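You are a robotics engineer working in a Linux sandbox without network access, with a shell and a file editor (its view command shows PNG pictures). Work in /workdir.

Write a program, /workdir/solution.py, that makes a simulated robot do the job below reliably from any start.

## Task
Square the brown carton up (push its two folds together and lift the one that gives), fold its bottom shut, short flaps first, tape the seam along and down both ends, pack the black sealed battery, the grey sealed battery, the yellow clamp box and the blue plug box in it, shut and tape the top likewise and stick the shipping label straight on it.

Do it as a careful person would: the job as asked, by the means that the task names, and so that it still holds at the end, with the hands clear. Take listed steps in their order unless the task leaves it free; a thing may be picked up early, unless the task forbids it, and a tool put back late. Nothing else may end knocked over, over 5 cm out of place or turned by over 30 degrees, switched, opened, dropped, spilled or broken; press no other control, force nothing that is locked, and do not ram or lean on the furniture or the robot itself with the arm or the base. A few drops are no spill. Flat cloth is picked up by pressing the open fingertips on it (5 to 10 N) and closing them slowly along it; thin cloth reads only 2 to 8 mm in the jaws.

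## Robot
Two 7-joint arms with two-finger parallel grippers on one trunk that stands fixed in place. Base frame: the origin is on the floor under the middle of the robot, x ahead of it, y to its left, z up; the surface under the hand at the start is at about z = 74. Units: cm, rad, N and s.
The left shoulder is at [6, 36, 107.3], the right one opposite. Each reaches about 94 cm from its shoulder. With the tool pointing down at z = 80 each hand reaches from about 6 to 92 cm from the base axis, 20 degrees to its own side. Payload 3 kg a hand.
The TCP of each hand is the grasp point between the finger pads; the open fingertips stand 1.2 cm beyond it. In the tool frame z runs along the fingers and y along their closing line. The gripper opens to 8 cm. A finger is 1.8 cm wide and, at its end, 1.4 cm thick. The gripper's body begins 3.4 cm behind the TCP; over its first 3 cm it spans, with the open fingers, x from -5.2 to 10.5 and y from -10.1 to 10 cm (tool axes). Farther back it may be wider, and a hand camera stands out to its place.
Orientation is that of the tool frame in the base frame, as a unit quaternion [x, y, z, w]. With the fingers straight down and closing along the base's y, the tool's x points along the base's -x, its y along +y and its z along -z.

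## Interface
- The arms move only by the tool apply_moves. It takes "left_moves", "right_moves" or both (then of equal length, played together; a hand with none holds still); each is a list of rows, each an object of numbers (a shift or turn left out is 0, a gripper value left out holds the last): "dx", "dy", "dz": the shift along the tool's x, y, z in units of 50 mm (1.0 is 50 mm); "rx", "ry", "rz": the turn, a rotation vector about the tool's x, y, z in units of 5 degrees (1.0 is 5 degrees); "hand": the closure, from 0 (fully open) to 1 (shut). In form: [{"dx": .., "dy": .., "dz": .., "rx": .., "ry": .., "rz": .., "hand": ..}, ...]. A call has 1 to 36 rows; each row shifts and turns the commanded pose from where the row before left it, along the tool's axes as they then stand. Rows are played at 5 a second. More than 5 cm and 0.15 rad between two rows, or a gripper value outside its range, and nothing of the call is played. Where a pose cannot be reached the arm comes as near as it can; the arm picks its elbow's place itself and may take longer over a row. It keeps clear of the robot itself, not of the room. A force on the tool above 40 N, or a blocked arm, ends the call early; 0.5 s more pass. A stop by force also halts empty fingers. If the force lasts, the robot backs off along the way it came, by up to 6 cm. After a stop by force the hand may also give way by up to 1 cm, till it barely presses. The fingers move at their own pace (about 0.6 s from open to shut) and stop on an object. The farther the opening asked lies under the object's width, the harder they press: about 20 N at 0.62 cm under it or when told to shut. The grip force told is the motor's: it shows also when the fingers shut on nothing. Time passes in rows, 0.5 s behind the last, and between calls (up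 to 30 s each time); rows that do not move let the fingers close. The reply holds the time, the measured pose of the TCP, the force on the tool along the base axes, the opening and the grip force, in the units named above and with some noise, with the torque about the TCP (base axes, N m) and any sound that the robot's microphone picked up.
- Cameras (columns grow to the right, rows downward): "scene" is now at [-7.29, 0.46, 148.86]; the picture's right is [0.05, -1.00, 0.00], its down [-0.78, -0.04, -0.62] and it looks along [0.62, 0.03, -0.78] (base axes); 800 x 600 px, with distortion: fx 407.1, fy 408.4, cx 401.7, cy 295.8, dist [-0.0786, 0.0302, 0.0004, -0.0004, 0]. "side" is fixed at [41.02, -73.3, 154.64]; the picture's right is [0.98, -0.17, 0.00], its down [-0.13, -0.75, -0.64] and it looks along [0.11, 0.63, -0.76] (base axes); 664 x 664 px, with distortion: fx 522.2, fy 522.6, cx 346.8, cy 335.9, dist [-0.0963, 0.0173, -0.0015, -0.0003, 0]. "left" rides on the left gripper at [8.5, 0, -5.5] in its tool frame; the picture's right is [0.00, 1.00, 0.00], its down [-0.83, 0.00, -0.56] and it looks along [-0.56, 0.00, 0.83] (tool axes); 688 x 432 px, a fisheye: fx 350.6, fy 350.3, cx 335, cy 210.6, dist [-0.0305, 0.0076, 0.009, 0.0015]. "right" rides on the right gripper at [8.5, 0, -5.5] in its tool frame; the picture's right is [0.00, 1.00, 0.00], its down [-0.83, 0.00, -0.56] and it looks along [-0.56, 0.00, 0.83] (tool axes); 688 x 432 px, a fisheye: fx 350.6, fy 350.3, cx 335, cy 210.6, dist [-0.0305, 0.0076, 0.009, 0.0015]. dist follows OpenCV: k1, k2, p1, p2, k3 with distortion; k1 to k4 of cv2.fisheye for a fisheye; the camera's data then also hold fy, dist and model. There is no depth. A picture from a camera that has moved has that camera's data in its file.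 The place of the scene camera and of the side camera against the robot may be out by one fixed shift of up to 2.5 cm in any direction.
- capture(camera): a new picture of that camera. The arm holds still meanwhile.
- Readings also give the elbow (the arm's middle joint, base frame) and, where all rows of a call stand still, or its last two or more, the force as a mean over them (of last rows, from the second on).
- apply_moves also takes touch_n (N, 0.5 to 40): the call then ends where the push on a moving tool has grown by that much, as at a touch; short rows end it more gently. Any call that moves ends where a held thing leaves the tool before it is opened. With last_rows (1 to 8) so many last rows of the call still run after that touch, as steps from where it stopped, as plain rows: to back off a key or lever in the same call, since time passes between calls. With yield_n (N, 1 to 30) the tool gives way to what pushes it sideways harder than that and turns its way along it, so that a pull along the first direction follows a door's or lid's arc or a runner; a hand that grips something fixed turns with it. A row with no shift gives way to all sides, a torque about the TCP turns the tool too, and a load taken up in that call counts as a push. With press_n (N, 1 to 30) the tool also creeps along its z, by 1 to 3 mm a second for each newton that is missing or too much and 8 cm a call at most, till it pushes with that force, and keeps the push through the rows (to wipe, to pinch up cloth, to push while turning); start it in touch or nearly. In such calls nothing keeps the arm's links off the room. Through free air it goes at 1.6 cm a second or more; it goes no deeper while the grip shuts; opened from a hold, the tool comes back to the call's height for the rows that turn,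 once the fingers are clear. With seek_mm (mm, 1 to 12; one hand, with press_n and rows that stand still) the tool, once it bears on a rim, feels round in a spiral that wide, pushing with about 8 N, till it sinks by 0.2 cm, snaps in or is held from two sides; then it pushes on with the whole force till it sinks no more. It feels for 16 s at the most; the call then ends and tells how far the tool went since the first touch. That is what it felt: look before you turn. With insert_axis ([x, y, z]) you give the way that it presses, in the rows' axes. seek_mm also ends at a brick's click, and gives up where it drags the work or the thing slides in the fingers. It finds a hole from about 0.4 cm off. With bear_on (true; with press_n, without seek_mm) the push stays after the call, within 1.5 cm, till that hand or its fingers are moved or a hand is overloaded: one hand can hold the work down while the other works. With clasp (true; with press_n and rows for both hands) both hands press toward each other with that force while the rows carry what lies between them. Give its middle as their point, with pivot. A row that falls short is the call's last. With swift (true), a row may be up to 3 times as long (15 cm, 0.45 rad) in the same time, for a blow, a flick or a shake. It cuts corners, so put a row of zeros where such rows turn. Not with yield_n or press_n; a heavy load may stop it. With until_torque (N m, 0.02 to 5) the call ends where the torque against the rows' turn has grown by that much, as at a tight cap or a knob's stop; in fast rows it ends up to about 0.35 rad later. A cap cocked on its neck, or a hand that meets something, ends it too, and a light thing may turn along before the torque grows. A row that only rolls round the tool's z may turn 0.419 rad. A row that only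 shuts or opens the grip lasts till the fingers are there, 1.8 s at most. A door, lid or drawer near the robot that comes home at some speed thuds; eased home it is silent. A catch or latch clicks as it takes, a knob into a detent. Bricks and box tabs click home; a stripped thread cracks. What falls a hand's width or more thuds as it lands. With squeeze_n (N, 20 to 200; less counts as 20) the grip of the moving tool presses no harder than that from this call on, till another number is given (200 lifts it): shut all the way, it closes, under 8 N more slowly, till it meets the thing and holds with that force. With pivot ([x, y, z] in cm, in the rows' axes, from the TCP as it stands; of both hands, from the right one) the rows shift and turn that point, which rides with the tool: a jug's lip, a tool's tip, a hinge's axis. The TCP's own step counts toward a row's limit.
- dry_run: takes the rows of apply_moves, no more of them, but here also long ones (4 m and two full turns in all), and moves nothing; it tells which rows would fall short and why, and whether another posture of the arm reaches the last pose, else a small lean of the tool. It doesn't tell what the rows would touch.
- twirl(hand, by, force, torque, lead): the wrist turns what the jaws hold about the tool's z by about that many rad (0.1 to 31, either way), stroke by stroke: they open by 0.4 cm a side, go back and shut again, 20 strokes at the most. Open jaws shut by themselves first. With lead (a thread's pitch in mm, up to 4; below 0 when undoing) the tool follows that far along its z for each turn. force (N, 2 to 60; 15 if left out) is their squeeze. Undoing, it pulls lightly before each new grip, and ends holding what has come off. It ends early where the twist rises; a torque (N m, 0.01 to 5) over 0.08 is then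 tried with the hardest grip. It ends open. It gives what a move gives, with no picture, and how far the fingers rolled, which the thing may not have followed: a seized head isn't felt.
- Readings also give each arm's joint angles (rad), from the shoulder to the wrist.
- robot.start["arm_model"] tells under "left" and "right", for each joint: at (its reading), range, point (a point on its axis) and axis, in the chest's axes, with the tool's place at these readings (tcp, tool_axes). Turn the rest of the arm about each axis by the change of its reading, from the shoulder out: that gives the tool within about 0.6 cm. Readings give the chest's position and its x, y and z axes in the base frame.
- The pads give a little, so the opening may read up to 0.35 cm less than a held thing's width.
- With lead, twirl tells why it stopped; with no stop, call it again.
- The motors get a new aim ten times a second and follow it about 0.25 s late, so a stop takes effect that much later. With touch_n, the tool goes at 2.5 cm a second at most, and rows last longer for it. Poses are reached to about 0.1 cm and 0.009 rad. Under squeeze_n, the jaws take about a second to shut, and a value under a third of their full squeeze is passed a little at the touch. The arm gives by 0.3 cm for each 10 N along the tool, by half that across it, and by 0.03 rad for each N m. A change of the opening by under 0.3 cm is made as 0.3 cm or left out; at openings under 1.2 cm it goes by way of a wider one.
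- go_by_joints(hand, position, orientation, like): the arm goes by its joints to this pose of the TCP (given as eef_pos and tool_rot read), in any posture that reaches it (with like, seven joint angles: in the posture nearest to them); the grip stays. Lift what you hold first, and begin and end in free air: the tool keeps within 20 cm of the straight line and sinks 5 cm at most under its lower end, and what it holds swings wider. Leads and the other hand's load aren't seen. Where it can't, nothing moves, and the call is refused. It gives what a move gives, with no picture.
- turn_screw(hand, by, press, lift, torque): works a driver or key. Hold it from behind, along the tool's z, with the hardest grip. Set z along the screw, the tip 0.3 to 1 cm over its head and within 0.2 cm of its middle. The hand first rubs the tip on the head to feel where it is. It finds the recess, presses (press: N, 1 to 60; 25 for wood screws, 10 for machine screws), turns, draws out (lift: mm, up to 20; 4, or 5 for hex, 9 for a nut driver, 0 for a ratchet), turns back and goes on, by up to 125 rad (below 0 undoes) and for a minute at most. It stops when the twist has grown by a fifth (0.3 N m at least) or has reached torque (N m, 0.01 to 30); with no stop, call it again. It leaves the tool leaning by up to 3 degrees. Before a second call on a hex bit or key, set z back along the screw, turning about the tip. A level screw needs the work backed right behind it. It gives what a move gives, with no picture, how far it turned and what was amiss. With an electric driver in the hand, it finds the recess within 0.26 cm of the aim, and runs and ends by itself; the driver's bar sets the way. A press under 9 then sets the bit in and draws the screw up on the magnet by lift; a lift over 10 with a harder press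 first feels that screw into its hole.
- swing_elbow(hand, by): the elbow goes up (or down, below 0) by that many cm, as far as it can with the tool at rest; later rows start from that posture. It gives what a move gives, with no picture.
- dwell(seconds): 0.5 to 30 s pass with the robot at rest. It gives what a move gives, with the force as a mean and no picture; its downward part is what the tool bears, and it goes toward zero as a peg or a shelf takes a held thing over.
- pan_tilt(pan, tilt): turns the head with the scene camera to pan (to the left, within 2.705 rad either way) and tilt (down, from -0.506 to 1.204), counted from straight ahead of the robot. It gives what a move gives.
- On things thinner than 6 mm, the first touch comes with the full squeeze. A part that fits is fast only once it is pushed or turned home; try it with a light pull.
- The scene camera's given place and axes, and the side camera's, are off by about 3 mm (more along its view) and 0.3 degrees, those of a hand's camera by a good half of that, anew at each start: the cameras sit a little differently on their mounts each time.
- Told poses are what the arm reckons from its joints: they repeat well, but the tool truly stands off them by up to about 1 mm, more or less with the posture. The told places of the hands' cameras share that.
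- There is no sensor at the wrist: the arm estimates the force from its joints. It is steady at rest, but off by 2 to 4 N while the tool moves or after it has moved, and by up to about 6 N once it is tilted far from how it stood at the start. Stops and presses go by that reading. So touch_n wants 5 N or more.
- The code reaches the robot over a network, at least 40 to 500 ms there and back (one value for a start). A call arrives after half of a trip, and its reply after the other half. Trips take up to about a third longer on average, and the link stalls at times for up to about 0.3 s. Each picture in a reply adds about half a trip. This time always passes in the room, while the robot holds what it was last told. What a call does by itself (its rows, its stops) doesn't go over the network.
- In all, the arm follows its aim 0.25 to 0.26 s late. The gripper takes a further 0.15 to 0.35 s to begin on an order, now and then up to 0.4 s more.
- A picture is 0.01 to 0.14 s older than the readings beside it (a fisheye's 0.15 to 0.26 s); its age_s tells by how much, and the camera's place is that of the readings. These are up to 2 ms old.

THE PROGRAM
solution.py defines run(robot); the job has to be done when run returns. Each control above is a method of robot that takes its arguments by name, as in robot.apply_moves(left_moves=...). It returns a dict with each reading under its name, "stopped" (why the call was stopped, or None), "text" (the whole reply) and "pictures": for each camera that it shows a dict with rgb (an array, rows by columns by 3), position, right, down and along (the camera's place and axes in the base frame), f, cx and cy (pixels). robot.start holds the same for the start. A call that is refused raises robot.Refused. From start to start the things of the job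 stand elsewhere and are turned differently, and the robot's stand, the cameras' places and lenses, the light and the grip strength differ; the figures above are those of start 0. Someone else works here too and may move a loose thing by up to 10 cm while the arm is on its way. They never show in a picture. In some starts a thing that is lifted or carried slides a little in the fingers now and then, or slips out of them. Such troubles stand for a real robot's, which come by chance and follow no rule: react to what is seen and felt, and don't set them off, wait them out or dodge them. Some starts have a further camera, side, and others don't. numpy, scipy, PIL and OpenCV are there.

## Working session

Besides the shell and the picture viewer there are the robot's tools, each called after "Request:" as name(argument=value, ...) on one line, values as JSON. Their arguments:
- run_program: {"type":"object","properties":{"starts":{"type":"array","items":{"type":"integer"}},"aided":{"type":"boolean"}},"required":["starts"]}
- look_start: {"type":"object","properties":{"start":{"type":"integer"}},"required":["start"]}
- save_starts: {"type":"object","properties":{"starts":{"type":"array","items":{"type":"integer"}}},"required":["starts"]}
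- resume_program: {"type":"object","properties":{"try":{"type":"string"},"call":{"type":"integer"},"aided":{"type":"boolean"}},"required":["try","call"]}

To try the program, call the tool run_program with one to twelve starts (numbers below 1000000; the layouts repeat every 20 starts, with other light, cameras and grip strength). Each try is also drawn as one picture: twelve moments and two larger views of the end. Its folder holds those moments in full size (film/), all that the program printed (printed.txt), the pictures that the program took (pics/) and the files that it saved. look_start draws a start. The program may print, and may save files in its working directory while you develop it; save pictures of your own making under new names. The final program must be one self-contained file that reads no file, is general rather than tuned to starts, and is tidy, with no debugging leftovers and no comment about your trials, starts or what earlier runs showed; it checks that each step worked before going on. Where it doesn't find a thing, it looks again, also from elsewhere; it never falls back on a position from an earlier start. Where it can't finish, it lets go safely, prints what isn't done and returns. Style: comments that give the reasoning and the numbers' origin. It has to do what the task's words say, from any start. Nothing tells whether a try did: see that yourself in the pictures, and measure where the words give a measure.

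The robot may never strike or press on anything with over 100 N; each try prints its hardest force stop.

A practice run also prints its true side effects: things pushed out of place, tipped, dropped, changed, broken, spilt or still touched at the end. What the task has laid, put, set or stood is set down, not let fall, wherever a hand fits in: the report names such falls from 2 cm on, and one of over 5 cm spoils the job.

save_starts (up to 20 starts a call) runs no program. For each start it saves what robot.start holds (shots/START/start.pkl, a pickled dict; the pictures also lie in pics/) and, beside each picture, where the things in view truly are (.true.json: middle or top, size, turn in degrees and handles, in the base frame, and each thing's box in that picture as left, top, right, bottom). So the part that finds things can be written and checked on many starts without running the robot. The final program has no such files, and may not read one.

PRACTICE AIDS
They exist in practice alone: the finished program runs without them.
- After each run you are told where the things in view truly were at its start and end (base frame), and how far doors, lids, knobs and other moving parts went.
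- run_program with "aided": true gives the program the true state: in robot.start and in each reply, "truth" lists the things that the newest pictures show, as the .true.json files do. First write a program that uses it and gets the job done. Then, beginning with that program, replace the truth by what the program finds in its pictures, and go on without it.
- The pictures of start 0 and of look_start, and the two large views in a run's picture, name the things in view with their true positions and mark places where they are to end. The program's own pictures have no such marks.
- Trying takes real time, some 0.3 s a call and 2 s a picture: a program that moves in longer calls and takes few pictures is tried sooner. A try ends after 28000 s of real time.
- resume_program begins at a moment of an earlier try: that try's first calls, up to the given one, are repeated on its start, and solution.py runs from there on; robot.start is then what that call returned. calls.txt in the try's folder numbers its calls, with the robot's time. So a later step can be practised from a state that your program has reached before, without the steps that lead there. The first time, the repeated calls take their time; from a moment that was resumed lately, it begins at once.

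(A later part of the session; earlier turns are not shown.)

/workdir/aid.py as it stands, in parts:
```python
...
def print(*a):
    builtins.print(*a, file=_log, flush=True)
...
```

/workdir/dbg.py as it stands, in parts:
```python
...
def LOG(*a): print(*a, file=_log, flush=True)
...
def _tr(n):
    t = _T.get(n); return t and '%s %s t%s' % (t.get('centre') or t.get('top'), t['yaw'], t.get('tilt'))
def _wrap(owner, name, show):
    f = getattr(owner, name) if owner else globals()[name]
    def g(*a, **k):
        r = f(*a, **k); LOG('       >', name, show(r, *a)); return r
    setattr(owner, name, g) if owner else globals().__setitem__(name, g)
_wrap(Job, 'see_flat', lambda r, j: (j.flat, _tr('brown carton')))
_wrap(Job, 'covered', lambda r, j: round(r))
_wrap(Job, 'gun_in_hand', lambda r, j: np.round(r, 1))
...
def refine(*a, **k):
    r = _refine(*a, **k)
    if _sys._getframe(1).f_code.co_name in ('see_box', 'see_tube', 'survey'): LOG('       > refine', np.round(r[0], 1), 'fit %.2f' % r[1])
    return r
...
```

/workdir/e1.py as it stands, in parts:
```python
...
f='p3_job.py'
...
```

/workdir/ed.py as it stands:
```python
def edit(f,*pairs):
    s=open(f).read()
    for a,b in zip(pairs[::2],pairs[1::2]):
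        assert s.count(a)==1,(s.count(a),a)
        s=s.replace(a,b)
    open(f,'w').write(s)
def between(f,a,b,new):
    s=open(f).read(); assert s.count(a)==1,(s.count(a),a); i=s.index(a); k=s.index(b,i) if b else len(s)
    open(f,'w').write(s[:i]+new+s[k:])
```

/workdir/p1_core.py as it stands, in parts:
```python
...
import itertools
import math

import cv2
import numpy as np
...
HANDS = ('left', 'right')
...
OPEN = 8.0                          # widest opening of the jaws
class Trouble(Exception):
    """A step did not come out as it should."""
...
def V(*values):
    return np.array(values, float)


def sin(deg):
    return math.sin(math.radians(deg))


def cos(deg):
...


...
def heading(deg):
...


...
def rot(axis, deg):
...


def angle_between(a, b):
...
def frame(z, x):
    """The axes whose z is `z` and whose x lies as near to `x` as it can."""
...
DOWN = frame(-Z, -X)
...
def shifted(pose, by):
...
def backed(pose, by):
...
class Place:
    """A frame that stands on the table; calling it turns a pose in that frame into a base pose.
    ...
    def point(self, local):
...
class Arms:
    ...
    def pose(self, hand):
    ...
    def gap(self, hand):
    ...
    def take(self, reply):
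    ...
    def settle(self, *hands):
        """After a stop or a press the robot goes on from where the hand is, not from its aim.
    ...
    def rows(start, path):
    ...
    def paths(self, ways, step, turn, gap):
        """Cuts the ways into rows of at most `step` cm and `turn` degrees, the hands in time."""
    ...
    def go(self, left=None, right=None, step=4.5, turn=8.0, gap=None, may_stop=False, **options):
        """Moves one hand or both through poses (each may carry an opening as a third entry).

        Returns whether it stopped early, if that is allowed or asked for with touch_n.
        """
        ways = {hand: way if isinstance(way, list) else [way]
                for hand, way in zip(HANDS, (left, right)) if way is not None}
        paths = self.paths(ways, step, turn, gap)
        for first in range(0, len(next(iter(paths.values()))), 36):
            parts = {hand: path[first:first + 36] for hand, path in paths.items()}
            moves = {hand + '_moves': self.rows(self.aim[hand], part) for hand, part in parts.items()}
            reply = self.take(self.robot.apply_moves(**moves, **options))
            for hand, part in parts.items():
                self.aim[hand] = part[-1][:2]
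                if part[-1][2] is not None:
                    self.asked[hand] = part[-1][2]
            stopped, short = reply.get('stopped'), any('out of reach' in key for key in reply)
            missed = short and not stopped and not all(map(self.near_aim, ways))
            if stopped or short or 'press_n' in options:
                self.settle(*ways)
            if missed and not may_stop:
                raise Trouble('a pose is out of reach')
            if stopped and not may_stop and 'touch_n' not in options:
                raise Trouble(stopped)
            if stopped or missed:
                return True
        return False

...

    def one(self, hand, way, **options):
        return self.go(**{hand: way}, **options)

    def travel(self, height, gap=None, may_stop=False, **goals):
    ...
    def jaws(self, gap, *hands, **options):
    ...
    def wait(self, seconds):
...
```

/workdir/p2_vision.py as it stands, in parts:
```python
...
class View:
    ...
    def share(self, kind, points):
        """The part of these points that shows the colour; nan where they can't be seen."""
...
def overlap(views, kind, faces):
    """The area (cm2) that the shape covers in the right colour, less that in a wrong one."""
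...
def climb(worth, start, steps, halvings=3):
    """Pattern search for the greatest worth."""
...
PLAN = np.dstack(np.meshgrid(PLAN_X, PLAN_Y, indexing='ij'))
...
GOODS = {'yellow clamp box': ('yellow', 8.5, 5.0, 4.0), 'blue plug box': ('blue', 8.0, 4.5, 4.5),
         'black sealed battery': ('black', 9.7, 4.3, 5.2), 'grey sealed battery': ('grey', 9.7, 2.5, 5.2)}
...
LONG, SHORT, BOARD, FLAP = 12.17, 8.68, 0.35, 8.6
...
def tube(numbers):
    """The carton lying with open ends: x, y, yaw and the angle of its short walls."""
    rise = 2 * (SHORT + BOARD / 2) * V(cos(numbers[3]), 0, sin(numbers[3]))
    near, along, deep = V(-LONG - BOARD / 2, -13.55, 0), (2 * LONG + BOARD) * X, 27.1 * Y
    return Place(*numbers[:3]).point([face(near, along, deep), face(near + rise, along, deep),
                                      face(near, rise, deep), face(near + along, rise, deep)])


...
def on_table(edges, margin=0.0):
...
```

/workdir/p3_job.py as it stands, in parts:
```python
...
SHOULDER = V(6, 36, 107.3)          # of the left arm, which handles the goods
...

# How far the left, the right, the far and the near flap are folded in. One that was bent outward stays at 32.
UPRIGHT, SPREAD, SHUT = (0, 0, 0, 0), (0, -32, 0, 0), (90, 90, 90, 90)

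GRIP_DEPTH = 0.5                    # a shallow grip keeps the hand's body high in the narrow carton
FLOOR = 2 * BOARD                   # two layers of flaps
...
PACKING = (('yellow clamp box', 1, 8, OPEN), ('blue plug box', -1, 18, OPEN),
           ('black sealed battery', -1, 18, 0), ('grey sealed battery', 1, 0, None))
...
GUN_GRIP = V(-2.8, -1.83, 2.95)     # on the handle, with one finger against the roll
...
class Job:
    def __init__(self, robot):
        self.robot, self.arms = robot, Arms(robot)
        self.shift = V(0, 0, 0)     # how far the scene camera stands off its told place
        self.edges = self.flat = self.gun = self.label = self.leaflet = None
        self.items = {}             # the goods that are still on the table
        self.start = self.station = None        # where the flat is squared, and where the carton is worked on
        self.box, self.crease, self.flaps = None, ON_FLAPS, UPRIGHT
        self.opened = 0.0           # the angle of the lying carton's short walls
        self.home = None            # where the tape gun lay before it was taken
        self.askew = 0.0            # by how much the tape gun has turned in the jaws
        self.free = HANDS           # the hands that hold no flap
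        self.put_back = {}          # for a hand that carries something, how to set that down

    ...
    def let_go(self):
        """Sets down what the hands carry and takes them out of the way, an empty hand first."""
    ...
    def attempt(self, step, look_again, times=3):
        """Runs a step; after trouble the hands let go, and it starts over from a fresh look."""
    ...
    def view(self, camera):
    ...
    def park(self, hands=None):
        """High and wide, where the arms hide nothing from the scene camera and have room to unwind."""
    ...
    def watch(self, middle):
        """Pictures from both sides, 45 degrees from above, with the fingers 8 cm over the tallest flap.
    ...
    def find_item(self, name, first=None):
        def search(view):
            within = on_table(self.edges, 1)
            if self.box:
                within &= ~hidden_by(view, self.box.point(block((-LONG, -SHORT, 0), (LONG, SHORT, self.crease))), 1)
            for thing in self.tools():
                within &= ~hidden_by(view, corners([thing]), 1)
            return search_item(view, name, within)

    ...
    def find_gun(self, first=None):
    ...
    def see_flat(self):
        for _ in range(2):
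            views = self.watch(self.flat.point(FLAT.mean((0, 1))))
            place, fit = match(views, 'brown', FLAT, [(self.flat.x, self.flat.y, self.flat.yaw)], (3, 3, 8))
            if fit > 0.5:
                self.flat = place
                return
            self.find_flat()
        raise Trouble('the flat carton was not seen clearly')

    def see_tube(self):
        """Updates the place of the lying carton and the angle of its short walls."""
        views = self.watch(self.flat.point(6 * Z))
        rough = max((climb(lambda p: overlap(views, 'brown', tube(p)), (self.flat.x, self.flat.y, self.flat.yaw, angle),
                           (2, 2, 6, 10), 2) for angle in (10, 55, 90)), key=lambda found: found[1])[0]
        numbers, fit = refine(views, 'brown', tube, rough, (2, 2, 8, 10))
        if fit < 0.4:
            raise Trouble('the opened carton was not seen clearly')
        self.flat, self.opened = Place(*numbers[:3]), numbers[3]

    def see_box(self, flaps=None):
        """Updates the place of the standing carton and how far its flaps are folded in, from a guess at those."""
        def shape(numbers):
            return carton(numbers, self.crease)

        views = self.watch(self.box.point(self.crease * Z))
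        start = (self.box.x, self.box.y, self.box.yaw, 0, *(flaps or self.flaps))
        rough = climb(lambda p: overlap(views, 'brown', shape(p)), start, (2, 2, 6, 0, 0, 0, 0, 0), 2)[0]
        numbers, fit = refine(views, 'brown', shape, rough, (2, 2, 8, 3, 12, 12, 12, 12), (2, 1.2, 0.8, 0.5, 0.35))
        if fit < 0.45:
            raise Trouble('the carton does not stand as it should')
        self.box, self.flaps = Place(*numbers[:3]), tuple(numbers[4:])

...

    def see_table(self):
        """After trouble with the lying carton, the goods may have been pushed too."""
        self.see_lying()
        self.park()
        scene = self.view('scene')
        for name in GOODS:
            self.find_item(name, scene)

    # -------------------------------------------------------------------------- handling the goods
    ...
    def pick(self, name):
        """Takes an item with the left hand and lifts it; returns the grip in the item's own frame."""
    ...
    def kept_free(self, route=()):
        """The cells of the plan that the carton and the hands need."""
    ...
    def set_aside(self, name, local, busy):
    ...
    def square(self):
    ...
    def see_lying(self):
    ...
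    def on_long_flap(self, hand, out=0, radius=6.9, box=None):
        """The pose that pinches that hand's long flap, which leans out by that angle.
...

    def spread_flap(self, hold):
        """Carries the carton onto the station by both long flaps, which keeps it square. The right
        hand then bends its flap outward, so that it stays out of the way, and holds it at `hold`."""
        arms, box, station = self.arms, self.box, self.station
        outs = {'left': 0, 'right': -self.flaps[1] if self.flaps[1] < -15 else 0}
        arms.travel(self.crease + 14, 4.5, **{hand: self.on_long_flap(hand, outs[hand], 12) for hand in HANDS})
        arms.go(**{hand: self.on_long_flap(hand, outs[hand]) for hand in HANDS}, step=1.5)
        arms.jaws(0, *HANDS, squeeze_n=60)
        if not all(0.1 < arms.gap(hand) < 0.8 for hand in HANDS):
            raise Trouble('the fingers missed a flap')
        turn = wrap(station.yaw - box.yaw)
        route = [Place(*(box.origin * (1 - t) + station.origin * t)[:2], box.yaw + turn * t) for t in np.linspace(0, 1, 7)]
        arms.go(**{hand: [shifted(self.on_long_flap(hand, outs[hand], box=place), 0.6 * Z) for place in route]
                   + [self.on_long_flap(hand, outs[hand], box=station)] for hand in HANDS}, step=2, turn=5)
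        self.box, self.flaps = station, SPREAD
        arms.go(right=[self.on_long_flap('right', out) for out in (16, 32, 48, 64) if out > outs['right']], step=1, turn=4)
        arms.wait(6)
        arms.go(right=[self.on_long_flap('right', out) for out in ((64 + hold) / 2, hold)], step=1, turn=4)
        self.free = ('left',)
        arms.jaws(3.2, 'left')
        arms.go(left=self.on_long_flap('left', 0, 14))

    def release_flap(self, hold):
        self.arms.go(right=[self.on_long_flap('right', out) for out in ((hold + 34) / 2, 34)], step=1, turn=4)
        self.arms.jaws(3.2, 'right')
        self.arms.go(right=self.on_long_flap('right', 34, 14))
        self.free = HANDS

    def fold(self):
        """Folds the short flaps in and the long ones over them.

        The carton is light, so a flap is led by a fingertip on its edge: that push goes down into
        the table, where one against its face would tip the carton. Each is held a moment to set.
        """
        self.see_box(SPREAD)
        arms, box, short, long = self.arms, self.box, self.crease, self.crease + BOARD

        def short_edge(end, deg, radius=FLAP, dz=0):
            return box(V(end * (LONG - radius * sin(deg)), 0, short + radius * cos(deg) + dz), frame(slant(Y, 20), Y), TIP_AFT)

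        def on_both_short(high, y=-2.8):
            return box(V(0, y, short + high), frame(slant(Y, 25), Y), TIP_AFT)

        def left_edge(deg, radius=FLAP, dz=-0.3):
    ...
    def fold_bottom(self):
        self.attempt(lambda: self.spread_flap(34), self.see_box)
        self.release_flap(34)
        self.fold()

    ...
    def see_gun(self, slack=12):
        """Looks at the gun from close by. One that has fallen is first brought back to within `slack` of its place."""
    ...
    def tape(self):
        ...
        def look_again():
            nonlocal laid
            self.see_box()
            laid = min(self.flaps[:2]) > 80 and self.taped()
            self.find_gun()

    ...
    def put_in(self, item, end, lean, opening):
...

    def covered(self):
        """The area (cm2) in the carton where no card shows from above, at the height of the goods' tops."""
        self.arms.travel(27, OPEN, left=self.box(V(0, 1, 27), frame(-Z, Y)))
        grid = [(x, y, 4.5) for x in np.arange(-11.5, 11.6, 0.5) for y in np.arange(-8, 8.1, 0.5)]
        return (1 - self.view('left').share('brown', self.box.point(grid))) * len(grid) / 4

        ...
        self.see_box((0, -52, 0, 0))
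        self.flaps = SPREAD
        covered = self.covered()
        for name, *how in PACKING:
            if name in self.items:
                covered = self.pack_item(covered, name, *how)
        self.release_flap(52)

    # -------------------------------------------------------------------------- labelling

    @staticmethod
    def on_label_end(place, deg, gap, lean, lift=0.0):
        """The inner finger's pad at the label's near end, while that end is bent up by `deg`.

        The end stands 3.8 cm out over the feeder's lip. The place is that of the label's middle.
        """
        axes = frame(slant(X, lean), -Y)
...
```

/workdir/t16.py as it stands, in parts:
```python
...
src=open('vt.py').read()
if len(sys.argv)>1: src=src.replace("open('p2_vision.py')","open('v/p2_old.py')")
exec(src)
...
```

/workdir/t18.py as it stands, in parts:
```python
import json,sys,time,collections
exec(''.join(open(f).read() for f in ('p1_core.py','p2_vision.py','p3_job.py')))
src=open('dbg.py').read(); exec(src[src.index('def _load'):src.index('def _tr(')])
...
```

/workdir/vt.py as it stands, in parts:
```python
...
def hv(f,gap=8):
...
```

```bash
cd /workdir && grep -rhoE "passed its limit.*" runs/*/log.txt runs/*/printed.txt | sed -E 's/[0-9]+/N/g' | cut -c1-150| sort | uniq -c | sort -rn | head -12; grep -l "passed its limit" runs/0[5-9]*/log.txt | while read f; do grep -H "passed its limit" $f | grep -v "TROUBLE\|FAILED" | cut -c1-150; done | head -30; for f in runs/0[6-9]*/log.txt; do t=$(grep -E "put_in:" $f | grep -oE "/t9[0-9]" | sort | uniq -c | tr '\n' ' ' | tr -s ' '); n=$(grep -c "put_in:" $f); [ $n -gt 0 ] && echo $f $n $t; done
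```

```text
     20 passed its limit at N N (the readings are from after the stop)
      8 passed its limit at N N (the reading
      5 passed its limit at N N (the readings
      2 passed its limit at N N (the readings are from after the  ['take_gun:N', 'travel:-N', 'go:N', 'go:-N']
      1 passed its limit at N N (the readings are from after the stop); the commanded pose is now the measured one. Not done: taping the bottom, turning the c
      1 passed its limit at N N (the readings are from after the stop); the commanded pose is now the measured one') ['go:N', '<lambda>:N', 'attempt:N', 'tape
      1 passed its limit at N N (the readings are from after the stop); the commanded pose is now the measured one
      1 passed its limit at N N (the readings are from after the  ['square:N', 'push_folds:N', 'go:N', 'go:-N']
runs/072_start0/log.txt: 727.9 put_in:857 L[52.9,3.3,86.6] F[-3,-2,3] g2.5/20N B[51.9,6.9,74.9]/0 bla[51.2,7.3,79.2]/99/t89 blu[43.2,3.8,77.1]/91/t1 g
runs/072_start0/log.txt: 803.9 put_in:857 L[52.1,3.4,88.9] F[-2,-2,-0] g2.5/19N B[51.7,6.9,75.0]/0 bla[51.0,7.2,79.3]/101/t89 blu[43.0,3.7,77.1]/91/t1
runs/072_start0/log.txt: 879.4 put_in:857 L[52.5,3.2,89.1] F[-3,0,-1] g2.5/19N B[51.8,6.9,75.0]/0 bla[51.2,7.1,79.3]/102/t89 blu[43.1,3.6,77.1]/91/t1 
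runs/072_start1/log.txt: 722.9 put_in:857 L[51.1,3.7,87.4] F[1,-1,-4] g2.5/30N B[50.8,6.3,74.9]/0 bla[45.8,3.4,77.7]/90/t1 blu[41.3,3.4,77.0]/90/t1 gr
runs/072_start4/log.txt: 518.6 take_gun:695 R[68.0,-1.0,88.2] F[-1,-1,-2] g5.5  J[0.0,0.8,0.6,1.6,-0.4,0.9,-2.6]  !! row 7 (right hand): the force on 
runs/072_start4/log.txt: 549.5 take_gun:695 R[68.0,-1.1,88.2] F[-0,-1,-2] g5.5  J[-0.0,0.8,0.7,1.5,-0.5,0.9,-2.6]  !! row 7 (right hand): the force on
runs/077_start7/log.txt: 471.1 slide_gun:726 R[37.8,-7.6,80.7] F[1,-1,0] g5.0 B[51.2,11.1,92.1]/-178 G[34.5,-7.4,76.9]/-18/t0 kb=51  !! row 3 (right h
runs/077_start7/log.txt: 586.2 slide_gun:727 R[38.5,-28.2,80.9] F[0,0,1] g5.0 B[25.1,10.5,92.1]/161 G[34.4,-28.2,76.9]/-12/t0 fb=52 kb=50 lb=88 lt=2 w
runs/088_start36/log.txt: 454.4 slide_gun:747 R[59.7,-24.2,80.7] F[-4,2,-1] g5.0 B[50.8,8.1,92.1]/177 G[58.5,-27.3,76.9]/47/t0 fb=53 kb=53 lb=88 lt=2 
runs/088_start36/log.txt: 471.6 slide_gun:747 R[59.1,-25.2,80.7] F[-2,1,0] g5.0 B[50.8,8.1,92.1]/177 G[58.4,-28.3,76.9]/53/t0 fb=53 kb=53 lb=88 lt=2 w
runs/088_start36/log.txt: 495.6 slide_gun:747 R[52.1,-32.6,80.7] F[-1,2,-1] g5.0 B[50.8,8.1,92.1]/177 G[55.0,-33.1,76.9]/136/t0 fb=53 ft=2 kb=53 rb=88
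runs/088_start36/log.txt: 515.6 slide_gun:747 R[50.8,-32.4,80.7] F[-2,-0,-1] g5.0 B[50.8,8.1,92.1]/177 G[50.8,-36.3,76.9]/72/t0 fb=53 ft=2 kb=53 rb=88
runs/088_start36/log.txt: 532.3 slide_gun:747 R[50.1,-33.6,80.7] F[-2,0,-2] g5.0 B[50.8,8.1,92.1]/177 G[49.1,-36.9,76.9]/58/t0 fb=53 ft=2 kb=53 rb=88 
runs/090_start39/log.txt: 432.3 experiment:1289 R[45.6,-27.1,80.6] F[0,-1,1] g5.0 B[51.9,7.5,92.1]/179 G[41.4,-27.2,76.9]/-4/t0 fb=53 kb=51  !! row 4 
runs/090_start39/log.txt: 447.4 experiment:1292 R[45.8,-26.7,80.6] F[2,-1,-1] g5.0 B[51.9,7.5,92.1]/179 G[41.5,-27.2,76.9]/-4/t0 fb=53 kb=51  !! row 3
runs/090_start39/log.txt: 464.2 experiment:1292 R[46.7,-28.0,80.6] F[-1,-1,-0] g5.0 B[51.9,7.5,92.1]/179 G[42.6,-29.0,76.9]/5/t0 fb=53 kb=51  !! row 3
runs/091_start39/log.txt: 428.1 experiment:1286 R[48.0,-31.1,80.6] F[1,-0,-1] g7.0 B[51.9,7.5,92.1]/179 G[44.8,-33.4,76.9]/26/t0 fb=53 kb=51  !! row 2
runs/091_start39/log.txt: 531.4 experiment:1286 R[43.5,-23.8,80.6] F[0,-0,1] g8.0   !! row 2 (right hand): the force on the tool passed its limit at 4
runs/091_start39/log.txt: 553.0 experiment:1286 R[47.3,-29.8,80.6] F[0,-1,-1] g6.2 B[51.9,7.5,92.1]/179 G[43.5,-31.3,76.9]/15/t0 fb=53 kb=51  !! row 2
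runs/095_start10/log.txt: 128.3 push_folds:509 L[52.3,19.7,75.6] F[4,1,1] g6.4 R[51.8,-9.7,92.5] F[0,-2,0] g6.4 B[47.7,6.2,83.0]/-91 w=80  !! row 13 (
runs/060_start5/log.txt 11 2 /t93 1 /t94
runs/061_start5/log.txt 38 3 /t92
runs/062_start5/log.txt 38 2 /t92 3 /t93
runs/064_start1/log.txt 38 4 /t93 4 /t94
runs/064_start4/log.txt 23 1 /t94 5 /t95 1 /t96
runs/072_start0/log.txt 35 2 /t92 2 /t94 3 /t95
runs/072_start1/log.txt 35 2 /t92 3 /t93
runs/072_start2/log.txt 33 3 /t92 1 /t93
runs/072_start3/log.txt 33 1 /t92 2 /t93 2 /t94
runs/072_start6/log.txt 33 1 /t92 2 /t93 3 /t94
runs/075_start11/log.txt 33 2 /t92
runs/075_start7/log.txt 33 4 /t92 1 /t93
runs/075_start8/log.txt 33 3 /t92 3 /t93
runs/075_start9/log.txt 33 3 /t92 1 /t94
runs/079_start12/log.txt 10 1 /t92 4 /t93
runs/079_start13/log.txt 33 2 /t92 1 /t93 1 /t94
runs/079_start15/log.txt 33 1 /t93 4 /t94
runs/079_start18/log.txt 33 4 /t93 1 /t94
runs/079_start5/log.txt 33 3 /t92
runs/095_start36/log.txt 28 4 /t92 1 /t93
runs/095_start39/log.txt 36 1 /t92 2 /t93 2 /t94 1 /t96
runs/095_start4/log.txt 33
runs/095_start9/log.txt 33 3 /t92 1 /t93 4 /t94 2 /t95
```

```bash
cd /workdir && ./lq 095_start39 175 | grep -A22 "=== STEP 6" | cut -c1-190;  ./lq 095_start9 175 | grep -A16 "=== STEP 6" | cut -c1-190; ./lq 095_start4 175 | grep -A16 "=== STEP 6" | cut -c1-190
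```

```text
=== STEP 6 packing it
 551.5 spread_fla:611 L[58.8,15.7,96.3] F[-0,-2,0] g4.5 R[44.8,-1.8,96.4] F[1,-0,-0] g4.5
 553.1 spread_fla:612 L[58.9,15.6,91.1] F[-2,-1,0] g4.5 R[44.9,-1.8,91.1] F[1,-1,-1] g4.5
 554.8 spread_fla:613 L[58.9,15.6,91.2] F[-0,-1,0] g0.3 R[44.9,-1.8,91.1] F[-0,-1,-0] g0.3 w=88
 557.2 spread_fla:618 L[58.1,15.8,91.2] F[1,-0,1] g0.3 R[44.0,-1.6,91.1] F[-1,-1,-2] g0.3 w=88
 561.5 spread_fla:621 R[44.1,-7.9,87.4] F[2,1,2] g0.3 w=88
 568.3 spread_fla:622 L[58.1,15.7,91.2] F[-0,-2,3] g0.3 R[44.1,-7.9,87.3] F[1,0,2] g0.3
 569.9 spread_fla:623 R[44.0,-7.1,88.5] F[2,-0,-0] g0.3 w=88
 571.3 spread_fla:625 L[58.1,15.7,91.2] F[-0,-0,2] g3.2 R[44.0,-7.1,88.5] F[2,-1,0] g0.3 w=88
 572.5 spread_fla:626 L[58.1,15.7,98.2] F[0,-1,-0] g3.2 w=88
 576.6 watch:131 L[45.2,25.2,113.1] F[0,-2,0] g8.0 w=88
 576.6 watch:133 PIC ['left']
 576.6 watch:133 PIC ['scene']
       > refine [ 51.9   7.2  -0.4  -1.9   2.4 -57.2   1.5  -1.1] fit 0.70
       > see_box ((51.9, 7.2, -0.4 deg), array([  2., -57.,   2.,  -1.]), 'w=88')
 580.3 covered:1073 L[51.8,8.2,100.9] F[0,0,1] g8.0 w=88
 580.3 covered:1075 PIC ['left']
       > covered 8
       > reaches (True, array([53., 50., 78.]), array([ 0.,  0., -1.]))
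 585.3 pick:297 L[53.0,50.1,88.7] F[-1,-2,-1] g8.0 C[51.5,15.7,79.7]/0/t92 w=88
 585.3 still_ther:275 PIC ['left']
       > still_there (np.True_, 'yellow clamp box', (53.0, 50.2, 179.5 deg), (8.5, 5.0, 4.0), '[53.3, 50.1, 76.0] -1.0 t0')
 587.5 pick:303 L[53.0,50.1,81.9] F[0,-0,-0] g7.4 C[51.5,15.7,79.8]/0/t92 w=88
=== STEP 6 packing it
 505.9 spread_fla:611 L[59.0,16.4,96.3] F[0,1,1] g4.5 R[45.0,-0.9,96.3] F[-0,1,1] g4.5
 507.4 spread_fla:612 L[59.0,16.4,91.2] F[-0,-1,0] g4.5 R[44.8,-0.9,91.3] F[1,0,0] g4.5
 509.0 spread_fla:613 L[59.0,16.4,91.2] F[1,-1,1] g0.3 R[44.8,-0.9,91.2] F[0,-0,-1] g0.3 w=88
 511.4 spread_fla:618 L[58.0,16.7,91.2] F[2,0,1] g0.3 R[44.0,-0.7,91.2] F[-1,1,-1] g0.3 w=88
 515.5 spread_fla:621 R[44.0,-6.9,87.4] F[0,2,3] g0.3 w=88
 522.2 spread_fla:622 L[58.0,16.7,91.3] F[0,-1,1] g0.3 R[44.0,-6.9,87.4] F[2,1,4] g0.3
 523.8 spread_fla:623 R[44.0,-6.1,88.6] F[2,0,3] g0.3 w=88
 525.2 spread_fla:625 L[58.0,16.7,91.2] F[0,0,1] g3.2 R[44.0,-6.2,88.6] F[1,-1,3] g0.3 w=88
 526.3 spread_fla:626 L[58.0,16.7,98.4] F[0,-0,-0] g3.2 w=88
 530.2 watch:131 L[45.1,26.1,113.1] F[1,-1,0] g8.0 w=88
 530.2 watch:133 PIC ['left']
 530.2 watch:133 PIC ['scene']
       > refine [ 52.1   7.9  -0.3  -1.7   1.6 -52.7   0.2  -1.4] fit 0.80
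       > see_box ((52.1, 7.9, -0.3 deg), array([  2., -53.,   0.,  -1.]), 'w=88')
 533.5 covered:1073 L[52.0,8.9,100.9] F[1,1,0] g8.0 C[51.7,16.8,80.1]/0/t93 w=88
 533.5 covered:1075 PIC ['left']
=== STEP 6 packing it
 553.6 spread_fla:611 L[57.8,16.1,96.3] F[0,-0,2] g4.5 R[44.1,-1.7,96.3] F[0,-1,-1] g4.5
 555.4 spread_fla:612 L[57.8,16.1,91.2] F[0,-1,2] g4.5 R[44.2,-1.6,91.1] F[0,1,-0] g4.5
 557.4 spread_fla:613 L[57.8,16.1,91.2] F[-0,-1,2] g0.3 R[44.2,-1.6,91.2] F[1,1,-1] g0.3 w=88
 560.0 spread_fla:618 L[58.0,15.6,91.2] F[0,0,2] g0.3 R[44.0,-1.7,91.2] F[-1,0,-1] g0.3 w=88
 564.4 spread_fla:621 R[44.0,-7.9,87.4] F[-3,0,3] g0.3 w=88
 571.4 spread_fla:622 L[58.0,15.6,91.2] F[-1,0,3] g0.3 R[44.0,-7.9,87.3] F[-2,-0,2] g0.3
 573.2 spread_fla:623 R[44.0,-7.1,88.5] F[-1,-1,-1] g0.3 w=88
 574.8 spread_fla:625 L[58.0,15.6,91.2] F[-1,1,0] g3.2 R[44.0,-7.2,88.5] F[-3,-3,-0] g0.3 w=88
 576.1 spread_fla:626 L[58.1,15.7,98.3] F[0,-1,0] g3.2 w=88
 580.3 watch:131 L[45.1,25.2,113.2] F[-0,-0,3] g8.0 w=88
 580.3 watch:133 PIC ['left']
 580.3 watch:133 PIC ['scene']
       > refine [ 51.9   6.9  -0.4  -1.4  -0.3 -53.9  -0.5  -1.1] fit 0.81
       > see_box ((51.9, 6.9, -0.4 deg), array([ -0., -54.,  -1.,  -1.]), 'w=88')
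 585.3 covered:1073 L[51.9,8.0,101.0] F[-2,1,0] g8.0 w=88
 585.3 covered:1075 PIC ['left']
```

```bash
cd /workdir && ls runs/072_start0; grep -rh "left the tool" runs/0[5-9]*/log.txt | grep -v "TROUBLE\|FAILED" | cut -c1-150; grep -B3 -A3 "left the tool" runs/072_start0/log.txt | cut -c1-170 | head -20; tail -5 runs/072_start0/printed.txt
```

```text
calls.txt
film
film.png
log.txt
pics
pics.jsonl
printed.txt
solution.py
steps.jsonl
 694.7 pick:249 L[51.0,48.7,85.8] F[1,0,1] g1.2   !! row 4 (left hand): the held thing left the tool
 468.1 run_tape:818 L[49.8,27.7,101.8] F[-0,0,-2] g8.0 R[55.7,-14.5,111.3] F[-3,-1,-3] g0.0 B[52.2,7.0,92.1]/-180 Gh[-26.6,-4.4,1.8]/175/t67 w=89 thud
  72.7 pick:296 L[52.7,14.8,86.0] F[2,1,0] g0.0   !! row 4 (left hand): the held thing left the tool
 663.3 run_tape:795 R[54.0,-46.8,85.0] F[1,-2,-2] g0.0 B[52.3,6.1,92.1]/-179 Gh[0.1,-0.8,11.9]/-13/t0 kt=3  !! row 21 (right hand): the held thing lef
 816.6 run_tape:795 R[40.7,-25.4,89.0] F[-1,-1,0] g0.0 B[51.5,8.2,74.8]/0 w=88  !! row 29 (right hand): the held thing left the tool
  22.6 pick:299 L[67.4,37.3,85.4] F[1,-1,-1] g4.0   !! row 4 (left hand): the held thing left the tool
  34.6 pick:299 L[67.4,37.4,85.6] F[-0,0,-1] g4.6   !! row 4 (left hand): the held thing left the tool
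 354.7 experiment:1257 R[38.4,-9.1,93.1] F[2,-2,-0] g0.0 B[52.2,7.8,92.1]/-180 Gh[-3.1,-9.8,12.9]/-39/t0 fb=72 kb=50 kt=6 lb=103 rb=88 w=88  !! row 14
 663.6 return_gun:823 R[43.7,-36.9,81.8] F[1,-0,-1] g0.0 B[49.2,10.3,92.1]/172 Gh[0.6,-2.3,4.9]/59/t0 fb=53 ft=2 lb=88 rb=88  !! row 5 (right hand): t
  25.1 carry:321 L[71.1,32.0,84.6] F[3,1,3] g3.4  thud !! row 18 (left hand): the held thing left the tool
 648.5 carry:321 L[64.9,17.6,101.0] F[-1,-1,1] g0.0  thud, thud !! row 11 (left hand): the held thing left the tool
 725.4 carry:321 L[51.5,23.6,100.9] F[-0,-1,2] g3.3 B[52.2,7.0,74.9]/0 kt=-51 w=88 thud !! row 13 (left hand): the held thing left the tool
 827.7 run_tape:927 R[38.2,-36.4,85.9] F[-0,1,-1] g0.0 B[51.5,8.0,74.8]/1 Gh[1.1,-2.8,9.0]/70/t1 w=88 J[0.5,-0.2,-0.6,3.0,-0.4,0.4,-0.7]  !! row 11 (r
Stopped: the grey sealed battery does not go into the carton. Not done: packing it, folding the top, taping the top, sticking the label on.
```

```bash
cd /workdir && cat > e.py <<'EOF'
from ed import *
edit('p1_core.py', "import math\n", "import math\nimport re\n")
between('p1_core.py', "        paths = self.paths(ways, step, turn, gap)\n", "    def one(self, hand, way, **options):", '''        paths, feeling = self.paths(ways, step, turn, gap), 'touch_n' in options
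        done, jolts = 0, 0 if may_stop or feeling or step > 2 else 2
        while done < max(map(len, paths.values())):
            parts = {hand: path[done:done + 36] for hand, path in paths.items()}
            moves = {hand + '_moves': self.rows(self.aim[hand], part) for hand, part in parts.items()}
            reply = self.take(self.robot.apply_moves(**moves, **options))
            stopped = reply.get('stopped') or ''
            short = ''.join(str(value) for key, value in reply.items() if 'out of reach' in key)
            # A call that feels its way also ends at a row that falls short.
            row = re.search(r'row (\\d+)', stopped or short * feeling)
            played = int(row[1]) if row else 36
            for hand, part in parts.items():
                *self.aim[hand], asked = part[:played][-1]
                self.asked[hand] = self.asked[hand] if asked is None else asked
            on_track = all(map(self.near_aim, ways))
            if stopped or short or 'press_n' in options:
                self.settle(*ways)
            if 'limit' in stopped and on_track and jolts:
                # A force that didn't last long enough to make the robot back off was only a jolt.
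                done, jolts = done + played - 1, jolts - 1
            elif stopped or short and not on_track:
                if may_stop or stopped and feeling:
                    return True
                raise Trouble(stopped or 'a pose is out of reach')
            else:
                done += played
        return False

    def near_aim(self, hand):
        """The robot keeps a wide margin round itself; a fingertip's width less serves as well."""
        (position, axes), aim = self.pose(hand), self.aim[hand]
        return np.linalg.norm(position - aim[0]) < 1.4 and angle_between(axes, aim[1]) < 5

''')
EOF
cat ed.py; grep -n "asked" p*.py dbg.py; grep -rh "hand o[a-z]*row" runs/09*/log.txt runs/08*/log.txt | grep -oE "hand o.*" | sed -E 's/[0-9]+/N/g' | cut -c1-100 | sort | uniq -c | sort -rn | head
```

```text
def edit(f,*pairs):
    s=open(f).read()
    for a,b in zip(pairs[::2],pairs[1::2]):
        assert s.count(a)==1,(s.count(a),a)
        s=s.replace(a,b)
    open(f,'w').write(s)
def between(f,a,b,new):
    s=open(f).read(); assert s.count(a)==1,(s.count(a),a); i=s.index(a); k=s.index(b,i) if b else len(s)
    open(f,'w').write(s[:i]+new+s[k:])
p1_core.py:155:        self.asked = {hand: self.gap(hand) for hand in HANDS}
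p1_core.py:177:        """What the microphone has picked up since this was last asked."""
p1_core.py:225:        Returns whether it stopped early, if that is allowed or asked for with touch_n.
p1_core.py:237:                    self.asked[hand] = part[-1][2]
p1_core.py:279:        self.asked.update({hand: gap for hand in hands})
dbg.py:46:        *(['J' + ''.join(q(L[h + '_joint angles']) for h in HANDS if h in _moved[0])] if JOINTS and {_sys._getframe(k).f_code.co_name for k in (1, 2, 3)} & {'travel', 'unwind', 'run_tape', 'end_tape', 'return_gun'} or short else []), reply.get('heard') or '', ('!! ' + reply['stopped'][11:130].replace('the force on the tool changed by as much as was asked', 'TOUCH').split('; the comm')[0]) if reply.get('stopped') else '', *short)
     12 hand orow N (row N: joint N at its end (N is at the shoulder); short by N.N cm and N.N rad)
      4 hand orow N (row N: joint N, N at its end (N is at the shoulder); short by N.N cm and N.N rad)
      2 hand ourow N (row N: the arm would meet the robot's body; short by N.N cm and N.N rad)
      1 hand ourow N (row N: the arm would meet the other arm; short by N.N cm and N.N rad)
```

```bash
cd /workdir && cat >> e.py <<'EOF'
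edit('p1_core.py', """            for hand, part in parts.items():
                *self.aim[hand], asked = part[:played][-1]
                self.asked[hand] = self.asked[hand] if asked is None else asked
""", """            self.aim.update({hand: part[:played][-1][:2] for hand, part in parts.items()})
""", "        self.asked = {hand: self.gap(hand) for hand in HANDS}\n", "", "        self.asked.update({hand: gap for hand in hands})\n", "")

edit('p2_vision.py', """    rise = 2 * (SHORT + BOARD / 2) * V(cos(numbers[3]), 0, sin(numbers[3]))
""", """    angle = np.clip(numbers[3], 0, 140)
    rise = 2 * (SHORT + BOARD / 2) * V(cos(angle), 0, sin(angle))
""")
between('p3_job.py', '''        views = self.watch(self.flat.point(6 * Z))
''', "    def see_box(self", '''        for _ in range(2):
            views, near = self.watch(self.flat.point(6 * Z)), (self.flat.x, self.flat.y, self.flat.yaw)
            rough = max((climb(lambda p: overlap(views, 'brown', tube(p)), (*near, angle), (2, 2, 6, 10), 2)
                         for angle in (10, 30, 55, 90)), key=lambda found: found[1])[0]
            numbers, fit = refine(views, 'brown', tube, rough, (2, 2, 8, 10))
            self.flat, self.opened = Place(*numbers[:3]), numbers[3]
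            if fit > 0.4:
                return
        raise Trouble('the opened carton was not seen clearly')

''')
edit('p3_job.py', """            within = on_table(self.edges, 1)
            if self.box:
""", """            within = on_table(self.edges, 1) & (np.linalg.norm(PLAN - SHOULDER[:2], axis=2) < 97)
            if 'right' not in self.free:                    # that arm is in the picture, and it is grey and black too
                within &= PLAN[..., 1] > self.box.y - 12
            if self.box:
""",
"""    def spread_flap(self, hold):
        \"\"\"Carries the carton onto the station by both long flaps, which keeps it square. The right
        hand then bends its flap outward, so that it stays out of the way, and holds it at `hold`.\"\"\"
""", """    def spread_flap(self, most, hold):
        \"\"\"Carries the carton onto the station by both long flaps, which keeps it square. The right hand
        then bends its flap outward to `most`, so that it stays out of the way, and holds it at `hold`.\"\"\"
""",
"""        self.box, self.flaps = station, SPREAD
        arms.go(right=[self.on_long_flap('right', out) for out in (16, 32, 48, 64) if out > outs['right']], step=1, turn=4)
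        arms.wait(6)
        arms.go(right=[self.on_long_flap('right', out) for out in ((64 + hold) / 2, hold)], step=1, turn=4)
""", """        self.box, self.flaps = station, (0, SPRING_BACK - most, 0, 0)
        self.bend_flap(outs['right'], most)
        arms.wait(6)
        self.bend_flap(most, hold)
""",
"""    def release_flap(self, hold):
        self.arms.go(right=[self.on_long_flap('right', out) for out in ((hold + 34) / 2, 34)], step=1, turn=4)
        self.arms.jaws(3.2, 'right')
        self.arms.go(right=self.on_long_flap('right', 34, 14))
""", """    def bend_flap(self, start, end):
        self.arms.go(right=[self.on_long_flap('right', out) for out in np.linspace(start, end, 5)[1:]], step=1, turn=4)

    def release_flap(self, hold):
        rest = 2 - self.flaps[1]
        self.bend_flap(hold, rest)
        self.arms.jaws(3.2, 'right')
        self.arms.go(right=self.on_long_flap('right', rest, 14))
""",
"""        self.see_box(SPREAD)
        arms, box, short""", """        self.see_box()
        arms, box, short""",
"self.attempt(lambda: self.spread_flap(34), self.see_box)", "self.attempt(lambda: self.spread_flap(64, 34), self.see_box)",
"""# How far the left, the right, the far and the near flap are folded in. One that was bent outward stays at 32.
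UPRIGHT, SPREAD, SHUT = (0, 0, 0, 0), (0, -32, 0, 0), (90, 90, 90, 90)
""", """# How far the left, the right, the far and the near flap are folded in.
UPRIGHT, SHUT = (0, 0, 0, 0), (90, 90, 90, 90)
SPRING_BACK = 32                    # of a flap that has been held bent for some seconds
""",
"""        self.opened = 0.0  """, """        self.filled = math.inf      # the area that the goods in the carton covered at the last look
        self.opened = 0.0  """)
between('p3_job.py', "    def covered(self):", "    # -------------------------------------------------------------------------- labelling", '''    def count_in(self):
        """Measures the area in the carton where no card shows from above, at the height of the goods' tops.

        If that has grown by a good part of the next item's smallest side, the item is in.
        """
        self.arms.travel(27, OPEN, left=self.box(V(0, 1, 27), frame(-Z, Y)))
        grid = [(x, y, 4.5) for x in np.arange(-11.5, 11.6, 0.5) for y in np.arange(-8, 8.1, 0.5)]
        before, self.filled = self.filled, (1 - self.view('left').share('brown', self.box.point(grid))) * len(grid) / 4
        for name in [name for name, *_ in PACKING if name in self.items][:1]:
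            if self.filled - before > 0.4 * GOODS[name][1] * min(GOODS[name][2:]):
                del self.items[name]

    def pack_item(self, name, end, lean, opening):
        for _ in range(5):
            local, item = self.pick(name), self.items[name]
            if abs(local[1][2, 0]) > 0.1:                   # taken at a slant, it would not go in upright
                self.set_aside(name, local, self.kept_free())
                continue
            self.put_in(item, end, lean, opening)
            self.count_in()
            if name not in self.items:
                return
            self.find_item(name)
        raise Trouble('the %s could not be packed' % name)

    def pack(self):
        """The right hand holds its flap out of the way, and the carton with it, while the left one packs.

        It needs 52 degrees to keep clear of the left hand. A flap that springs back from there by more
        than about 15 degrees slowly tips the empty carton, so it is first bent well beyond.
        """
        self.spread_flap(72, 52)
        at_rest = self.flaps
        self.see_box((0, -52, 0, 0))
        self.flaps = at_rest
        self.count_in()
        for name, *how in PACKING:
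            if name in self.items:
                self.pack_item(name, *how)
        self.release_flap(52)

''')
edit('dbg.py', "_wrap(Job, 'covered', lambda r, j: round(r))", "_wrap(Job, 'count_in', lambda r, j: (round(j.filled), list(j.items)))")
edit('p3_job.py', """    def see_table(self):
        \"\"\"After trouble with the lying carton, the goods may have been pushed too.\"\"\"
        self.see_lying()
        self.park()
        scene = self.view('scene')
        for name in GOODS:
            self.find_item(name, scene)
""", """    def see_table(self):
        \"\"\"After trouble with the lying carton, the goods may have been pushed too.\"\"\"
        self.see_lying()
        self.park()
        scene = self.view('scene')
        for name in GOODS:
            self.find_item(name, scene)
""")
EOF
PYTHONPATH=. python3 e.py && grep -n SPREAD p3_job.py; cat t16.py | head -30; ./mk last=7 095_start9 6
```

```text
import sys
src=open('vt.py').read()
if len(sys.argv)>1: src=src.replace("open('p2_vision.py')","open('v/p2_old.py')")
exec(src)
from multiprocessing import Pool
import os
def one(r):
    f=sorted(glob.glob(r+'/pics/*scene.png'))[1]; v=View(pic(f)); o=[]
    st=[json.loads(l) for l in open(r+'/steps.jsonl')] if os.path.exists(r+'/steps.jsonl') else []
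    if len(st)>1: v.eye=v.eye+V(*st[1]['state']['shift'][1])
    T={t['name']:t for l in list(open(r+'/pics.jsonl'))[:1] for t in json.loads(l)['truth'] or []}
    E=table_edges(v); w=on_table(E,1); lab,fit=search_label(v,w); t=T.get('shipping label')
    if t: o.append((r[5:],'label',math.hypot(lab.x-t['centre'][0],lab.y-t['centre'][1]),fit))
    w&=~hidden_by(v,lab.point(FEEDER),1)
    g=search_gun(v,w)[0]; w&=~hidden_by(v,g.point(block((-15,-6,0),(15,6,5.8))),1)
    for n in ('black sealed battery','grey sealed battery'):
        it,fit=search_item(v,n,w); t=T.get(n)
        if t: o.append((r[5:],n[:5],math.hypot(it.place.x-t['centre'][0],it.place.y-t['centre'][1])+(it.size!=GOODS[n][1:])*10 if it else 99,fit))
    return o
if __name__=='__main__':
    rs={}
    for r in sorted(glob.glob('runs/0[5-9]*')+glob.glob('runs/1*')):
        if os.path.exists(r+'/pics/003_scene.png') and os.path.exists(r+'/pics.jsonl') and 'survey' in open(r+'/pics.jsonl').readline(): rs[r.split('start')[1]]=r
    with Pool(2) as p: R=sum(p.map(one,rs.values()),[])
    for n in ('label','black','grey '):
        A=np.array([r[2:] for r in R if r[1]==n]); print(n,len(A),np.median(A,0).round(2),A[:,1].min().round(2))
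    print([(r[0],r[1],round(r[2],1),round(float(r[3]),2)) for r in R if r[2]>1.3 or r[3]<.6])
try 095_start9 call 217
```

```bash
cd /workdir && cat vt.py | head -20; tail -1 runs/095_start10/pics.jsonl | cut -c1-100; ls runs/095_start10/pics | grep png | tail -3
```

```text
exec(open('p1_core.py').read()+open('p2_vision.py').read())
import json,glob,time,sys
def pic(f):
    d=json.load(open(f[:-4]+'.json')); d['rgb']=cv2.imread(f)[...,::-1].copy(); return d
def hv(f,gap=8):
    d=pic(f); A=np.array([d['right'],d['down'],d['along']]).T@np.array([[0,1,0],[-.8268,0,-.5625],[-.5625,0,.8268]]); return View(d,hand=(A,gap))
def truth(run):
    o={}
    for k,v in json.load(open(run+'/truth.json')).items():
        for t in v or []: o[t['name']]=t
    return o
def draw(view,shapes,k=1):
    im=np.clip(view.rgb*170,0,255).astype(np.uint8)[...,::-1].copy(); im[view.seen<.99]//=2
    if k!=1: im=cv2.resize(im,None,fx=k,fy=k,interpolation=cv2.INTER_CUBIC)
    for f in shapes:
        *w,n=outline(view,f,2.5)
        for u in view.project(on_edges(f,*w)): cv2.circle(im,tuple(np.round((u+.5)*k-.5).astype(int).tolist()),0,(0,255,0),-1)
    return im
def err(p,t,off=0,per=360): return '%5.1f %5.1f %4.0f'%(p.x-t['centre'][0],p.y-t['centre'][1],wrap(p.yaw-t['yaw']-off,per))
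RUNS=sorted(glob.glob('runs/050_*'),key=lambda s:int(s.split('start')[1]))
{"t": null, "at": "watch:133", "cam": ["right"], "truth": [{"name": "black sealed battery", "centre"
083_right.png
100_left.png
101_right.png
```

Request:
resume_program(try="095_start9", call=217, aided=true)

```text
start 9: the program ran to its end; ended at 804 s after 130 calls; force stops 0; side effects: none; picture: runs/096_start9/film.png
truly, at the start (base frame, cm): brown carton middle [44.5, 19.1, 74.2], turned -46.0 degrees; black sealed battery middle [51.8, 37.5, 76.9], turned 144.0 degrees; brown carton inside top [41.3, 16.0, 82.8], turned -46.0 degrees; grey sealed battery middle [60.7, 40.3, 76.9], turned -100.0 degrees; yellow clamp box middle [55.1, 53.7, 76.0], turned 160.0 degrees; blue plug box middle [36.1, 44.1, 76.2], turned -127.0 degrees; shipping label middle [62.4, -23.1, 81.5], turned -90.0 degrees; brown carton back bottom flap middle [49.6, 0.3, 75.2], turned to 0.0 degrees (shut 90.0, open 0.0); brown carton back wall middle [56.3, 6.8, 75.2], turned to 178.0 degrees (shut 90.0, open 0.0); brown carton front bottom flap middle [37.8, 12.6, 74.2], turned to 0.0 degrees (shut 90.0, open 0.0); brown carton back top flap middle [63.1, 13.3, 75.2], turned to 0.0 degrees (shut 90.0, open 0.0); brown carton left bottom flap middle [35.6, 15.4, 74.9], turned to 0.0 degrees (shut 90.0, open 0.0); brown carton left wall middle [42.1, 21.6, 74.9], turned to 2.0 degrees (shut 90.0, open 0.0); brown carton front top flap middle [51.3, 25.6, 74.2], turned to 0.0 degrees (shut 90.0, open 0.0); brown carton left top flap middle [48.6, 27.8, 74.9], turned to 0.0 degrees (shut 90.0, open 0.0); label feeder middle [64.9, -23.1, 77.7], turned -90.0 degrees
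truly, at the end (base frame, cm): brown carton middle [51.6, 16.6, 79.3], turned 0.0 degrees; black sealed battery middle [46.8, 4.9, 77.6], turned 91.0 degrees; brown carton inside top [51.6, 8.0, 74.8], turned 0.0 degrees; grey sealed battery middle [53.4, 5.2, 77.2], turned -90.0 degrees; yellow clamp box middle [61.3, 4.7, 76.7], turned 90.0 degrees; blue plug box middle [42.4, 4.9, 77.0], turned -89.0 degrees; shipping label middle [62.4, -23.1, 81.5], turned -90.0 degrees; red tape gun middle [40.1, -33.3, 76.9], turned 32.0 degrees; brown carton front top flap middle [51.6, 13.2, 86.9], turned to 53.0 degrees (shut 90.0, open 0.0); brown carton left top flap middle [44.0, 8.0, 84.0], turned to 88.6 degrees (shut 90.0, open 0.0); label feeder middle [64.9, -23.1, 77.7], turned -90.0 degrees
truly, parts that move: brown carton back bottom flap turns from 90 (shut) to 0 (open) degrees: 0 at the start, -63.2 to 90.3 on the way, 89.9 at the end; brown carton back wall turns from 90 (shut) to 0 (open) degrees: 178 at the start, 45 to 178 on the way, 91.6 at the end; brown carton front bottom flap turns from 90 (shut) to 0 (open) degrees: 0 at the start, -0.3 to 90.3 on the way, 89.9 at the end; brown carton back top flap turns from 90 (shut) to 0 (open) degrees: 0 at the start, -71.5 to 88.7 on the way, 51.1 at the end; brown carton left bottom flap turns from 90 (shut) to 0 (open) degrees: 0 at the start, 0 to 114.6 on the way, 89.7 at the end; brown carton left wall turns from 90 (shut) to 0 (open) degrees: 2 at the start, 2 to 135 on the way, 88.4 at the end; brown carton front top flap turns from 90 (shut) to 0 (open) degrees: 0 at the start, -2 to 90.3 on the way, 53 at the end; brown carton left top flap turns from 90 (shut) to 0 (open) degrees: 0 at the start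, -0.1 to 113 on the way, 88.6 at the end
```

```bash
cd /workdir && ./ls_ 096 150; grep -oE "/t9[0-9]" runs/096*/log.txt | sort | uniq -c; grep -E "see_box|count_in " runs/096*/log.txt | cut -c1-130; cat > t19.py <<'EOF'
exec(open('vt.py').read())
views=[hv('runs/095_start10/pics/100_left.png'),hv('runs/095_start10/pics/101_right.png')]
near=(52.2,5.8,-90.9)
R=[climb(lambda p: overlap(views,'brown',tube(p)),(*near,a),(2,2,6,10),2) for a in (10,30,55,90)]
print([(np.round(r[0],1),round(r[1])) for r in R]); print(refine(views,'brown',tube,max(R,key=lambda f:f[1])[0],(2,2,8,10)))
EOF
python3 t19.py
```

```text
## 096_start9 0
 > still_there (False, 'blue plug box', (65.5, 38.9, 91.8 deg), (8.0, 4.5, 4.5), '[65.3, 38.9, 76.2] -88.0 t0')
       > see_box ((52.1, 7.9, 0.2 deg), array([  1., -53.,  -0.,  -1.]), 'B[51.6,8.0,74.8]/0 kt=-52 w=88')
       > count_in (5, ['yellow clamp box', 'blue plug box', 'black sealed battery', 'grey sealed battery'])
       > count_in (46, ['blue plug box', 'black sealed battery', 'grey sealed battery'])
       > count_in (102, ['black sealed battery', 'grey sealed battery'])
       > count_in (132, ['grey sealed battery'])
       > count_in (163, [])
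       > see_box ((52.0, 7.7, 0.5 deg), array([  1., -43.,  -0.,  -1.]), 'B[51.6,8.0,74.8]/0 kt=-41 w=88')
       > see_box ((51.9, 7.7, 0.3 deg), array([55., 53., 89., 89.]), 'B[51.6,8.0,74.8]/0 ft=53 kt=51 w=88')
[(array([ 52.2,   8.8, -90.9,  15. ]), 1800), (array([ 52.2,   8.8, -90.9,  15. ]), 1800), (array([ 52.2,   8.8, -90.9,  15. ]), 1800), (array([ 52.2,  -6.2, -92.4, 140. ]), 1161)]
(array([ 52.12623456,   9.00351878, -90.94363917,  17.36363121]), 0.559748427672956)
```

```bash
cd /workdir && cat > x2.py <<'EOF'
def experiment(j,arms):
    j.home=None; j.park(); j.see_gun()
    home=j.home
    j.home=Place(home.x,home.y-2,-30); j.see_gun(4); j.home=home
    gun,edge=j.gun,8.33*heading(43)
    def raised(place, deg, point, axes):
        hinge, turn = place.point(edge), rot(np.cross(Z, place.axes @ edge), deg)
        position, axes = place(point, axes)
        return hinge + turn @ (position - hinge), turn @ axes
    way=[raised(gun,d,GUN_GRIP-2.8*X,DOWN) for d in range(0,91,10)]
    way+=[shifted(raised(gun,d,GUN_GRIP-2.8*X,DOWN),5.8*sin(d-90)*Z) for d in (100,110,120)]
    arms.travel(30,6,right=backed(way[0],5)); arms.go(right=way[0],step=.5); arms.jaws(0,'right',squeeze_n=85)
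    arms.go(right=way,step=1.2,turn=4,may_stop=True); arms.jaws(8,'right'); arms.go(right=backed(arms.aim['right'],8),step=1,may_stop=True)
    arms.wait(1); LOG('LANDED',_tr('red tape gun'))
    j.let_go(); j.find_gun(); LOG('MARK')
    j.see_gun(3.5); LOG('HOME',j.home,_tr('red tape gun'))
EOF
./mk x=x2.py 088_start39 4
```

```text
try 088_start39 call 151
```

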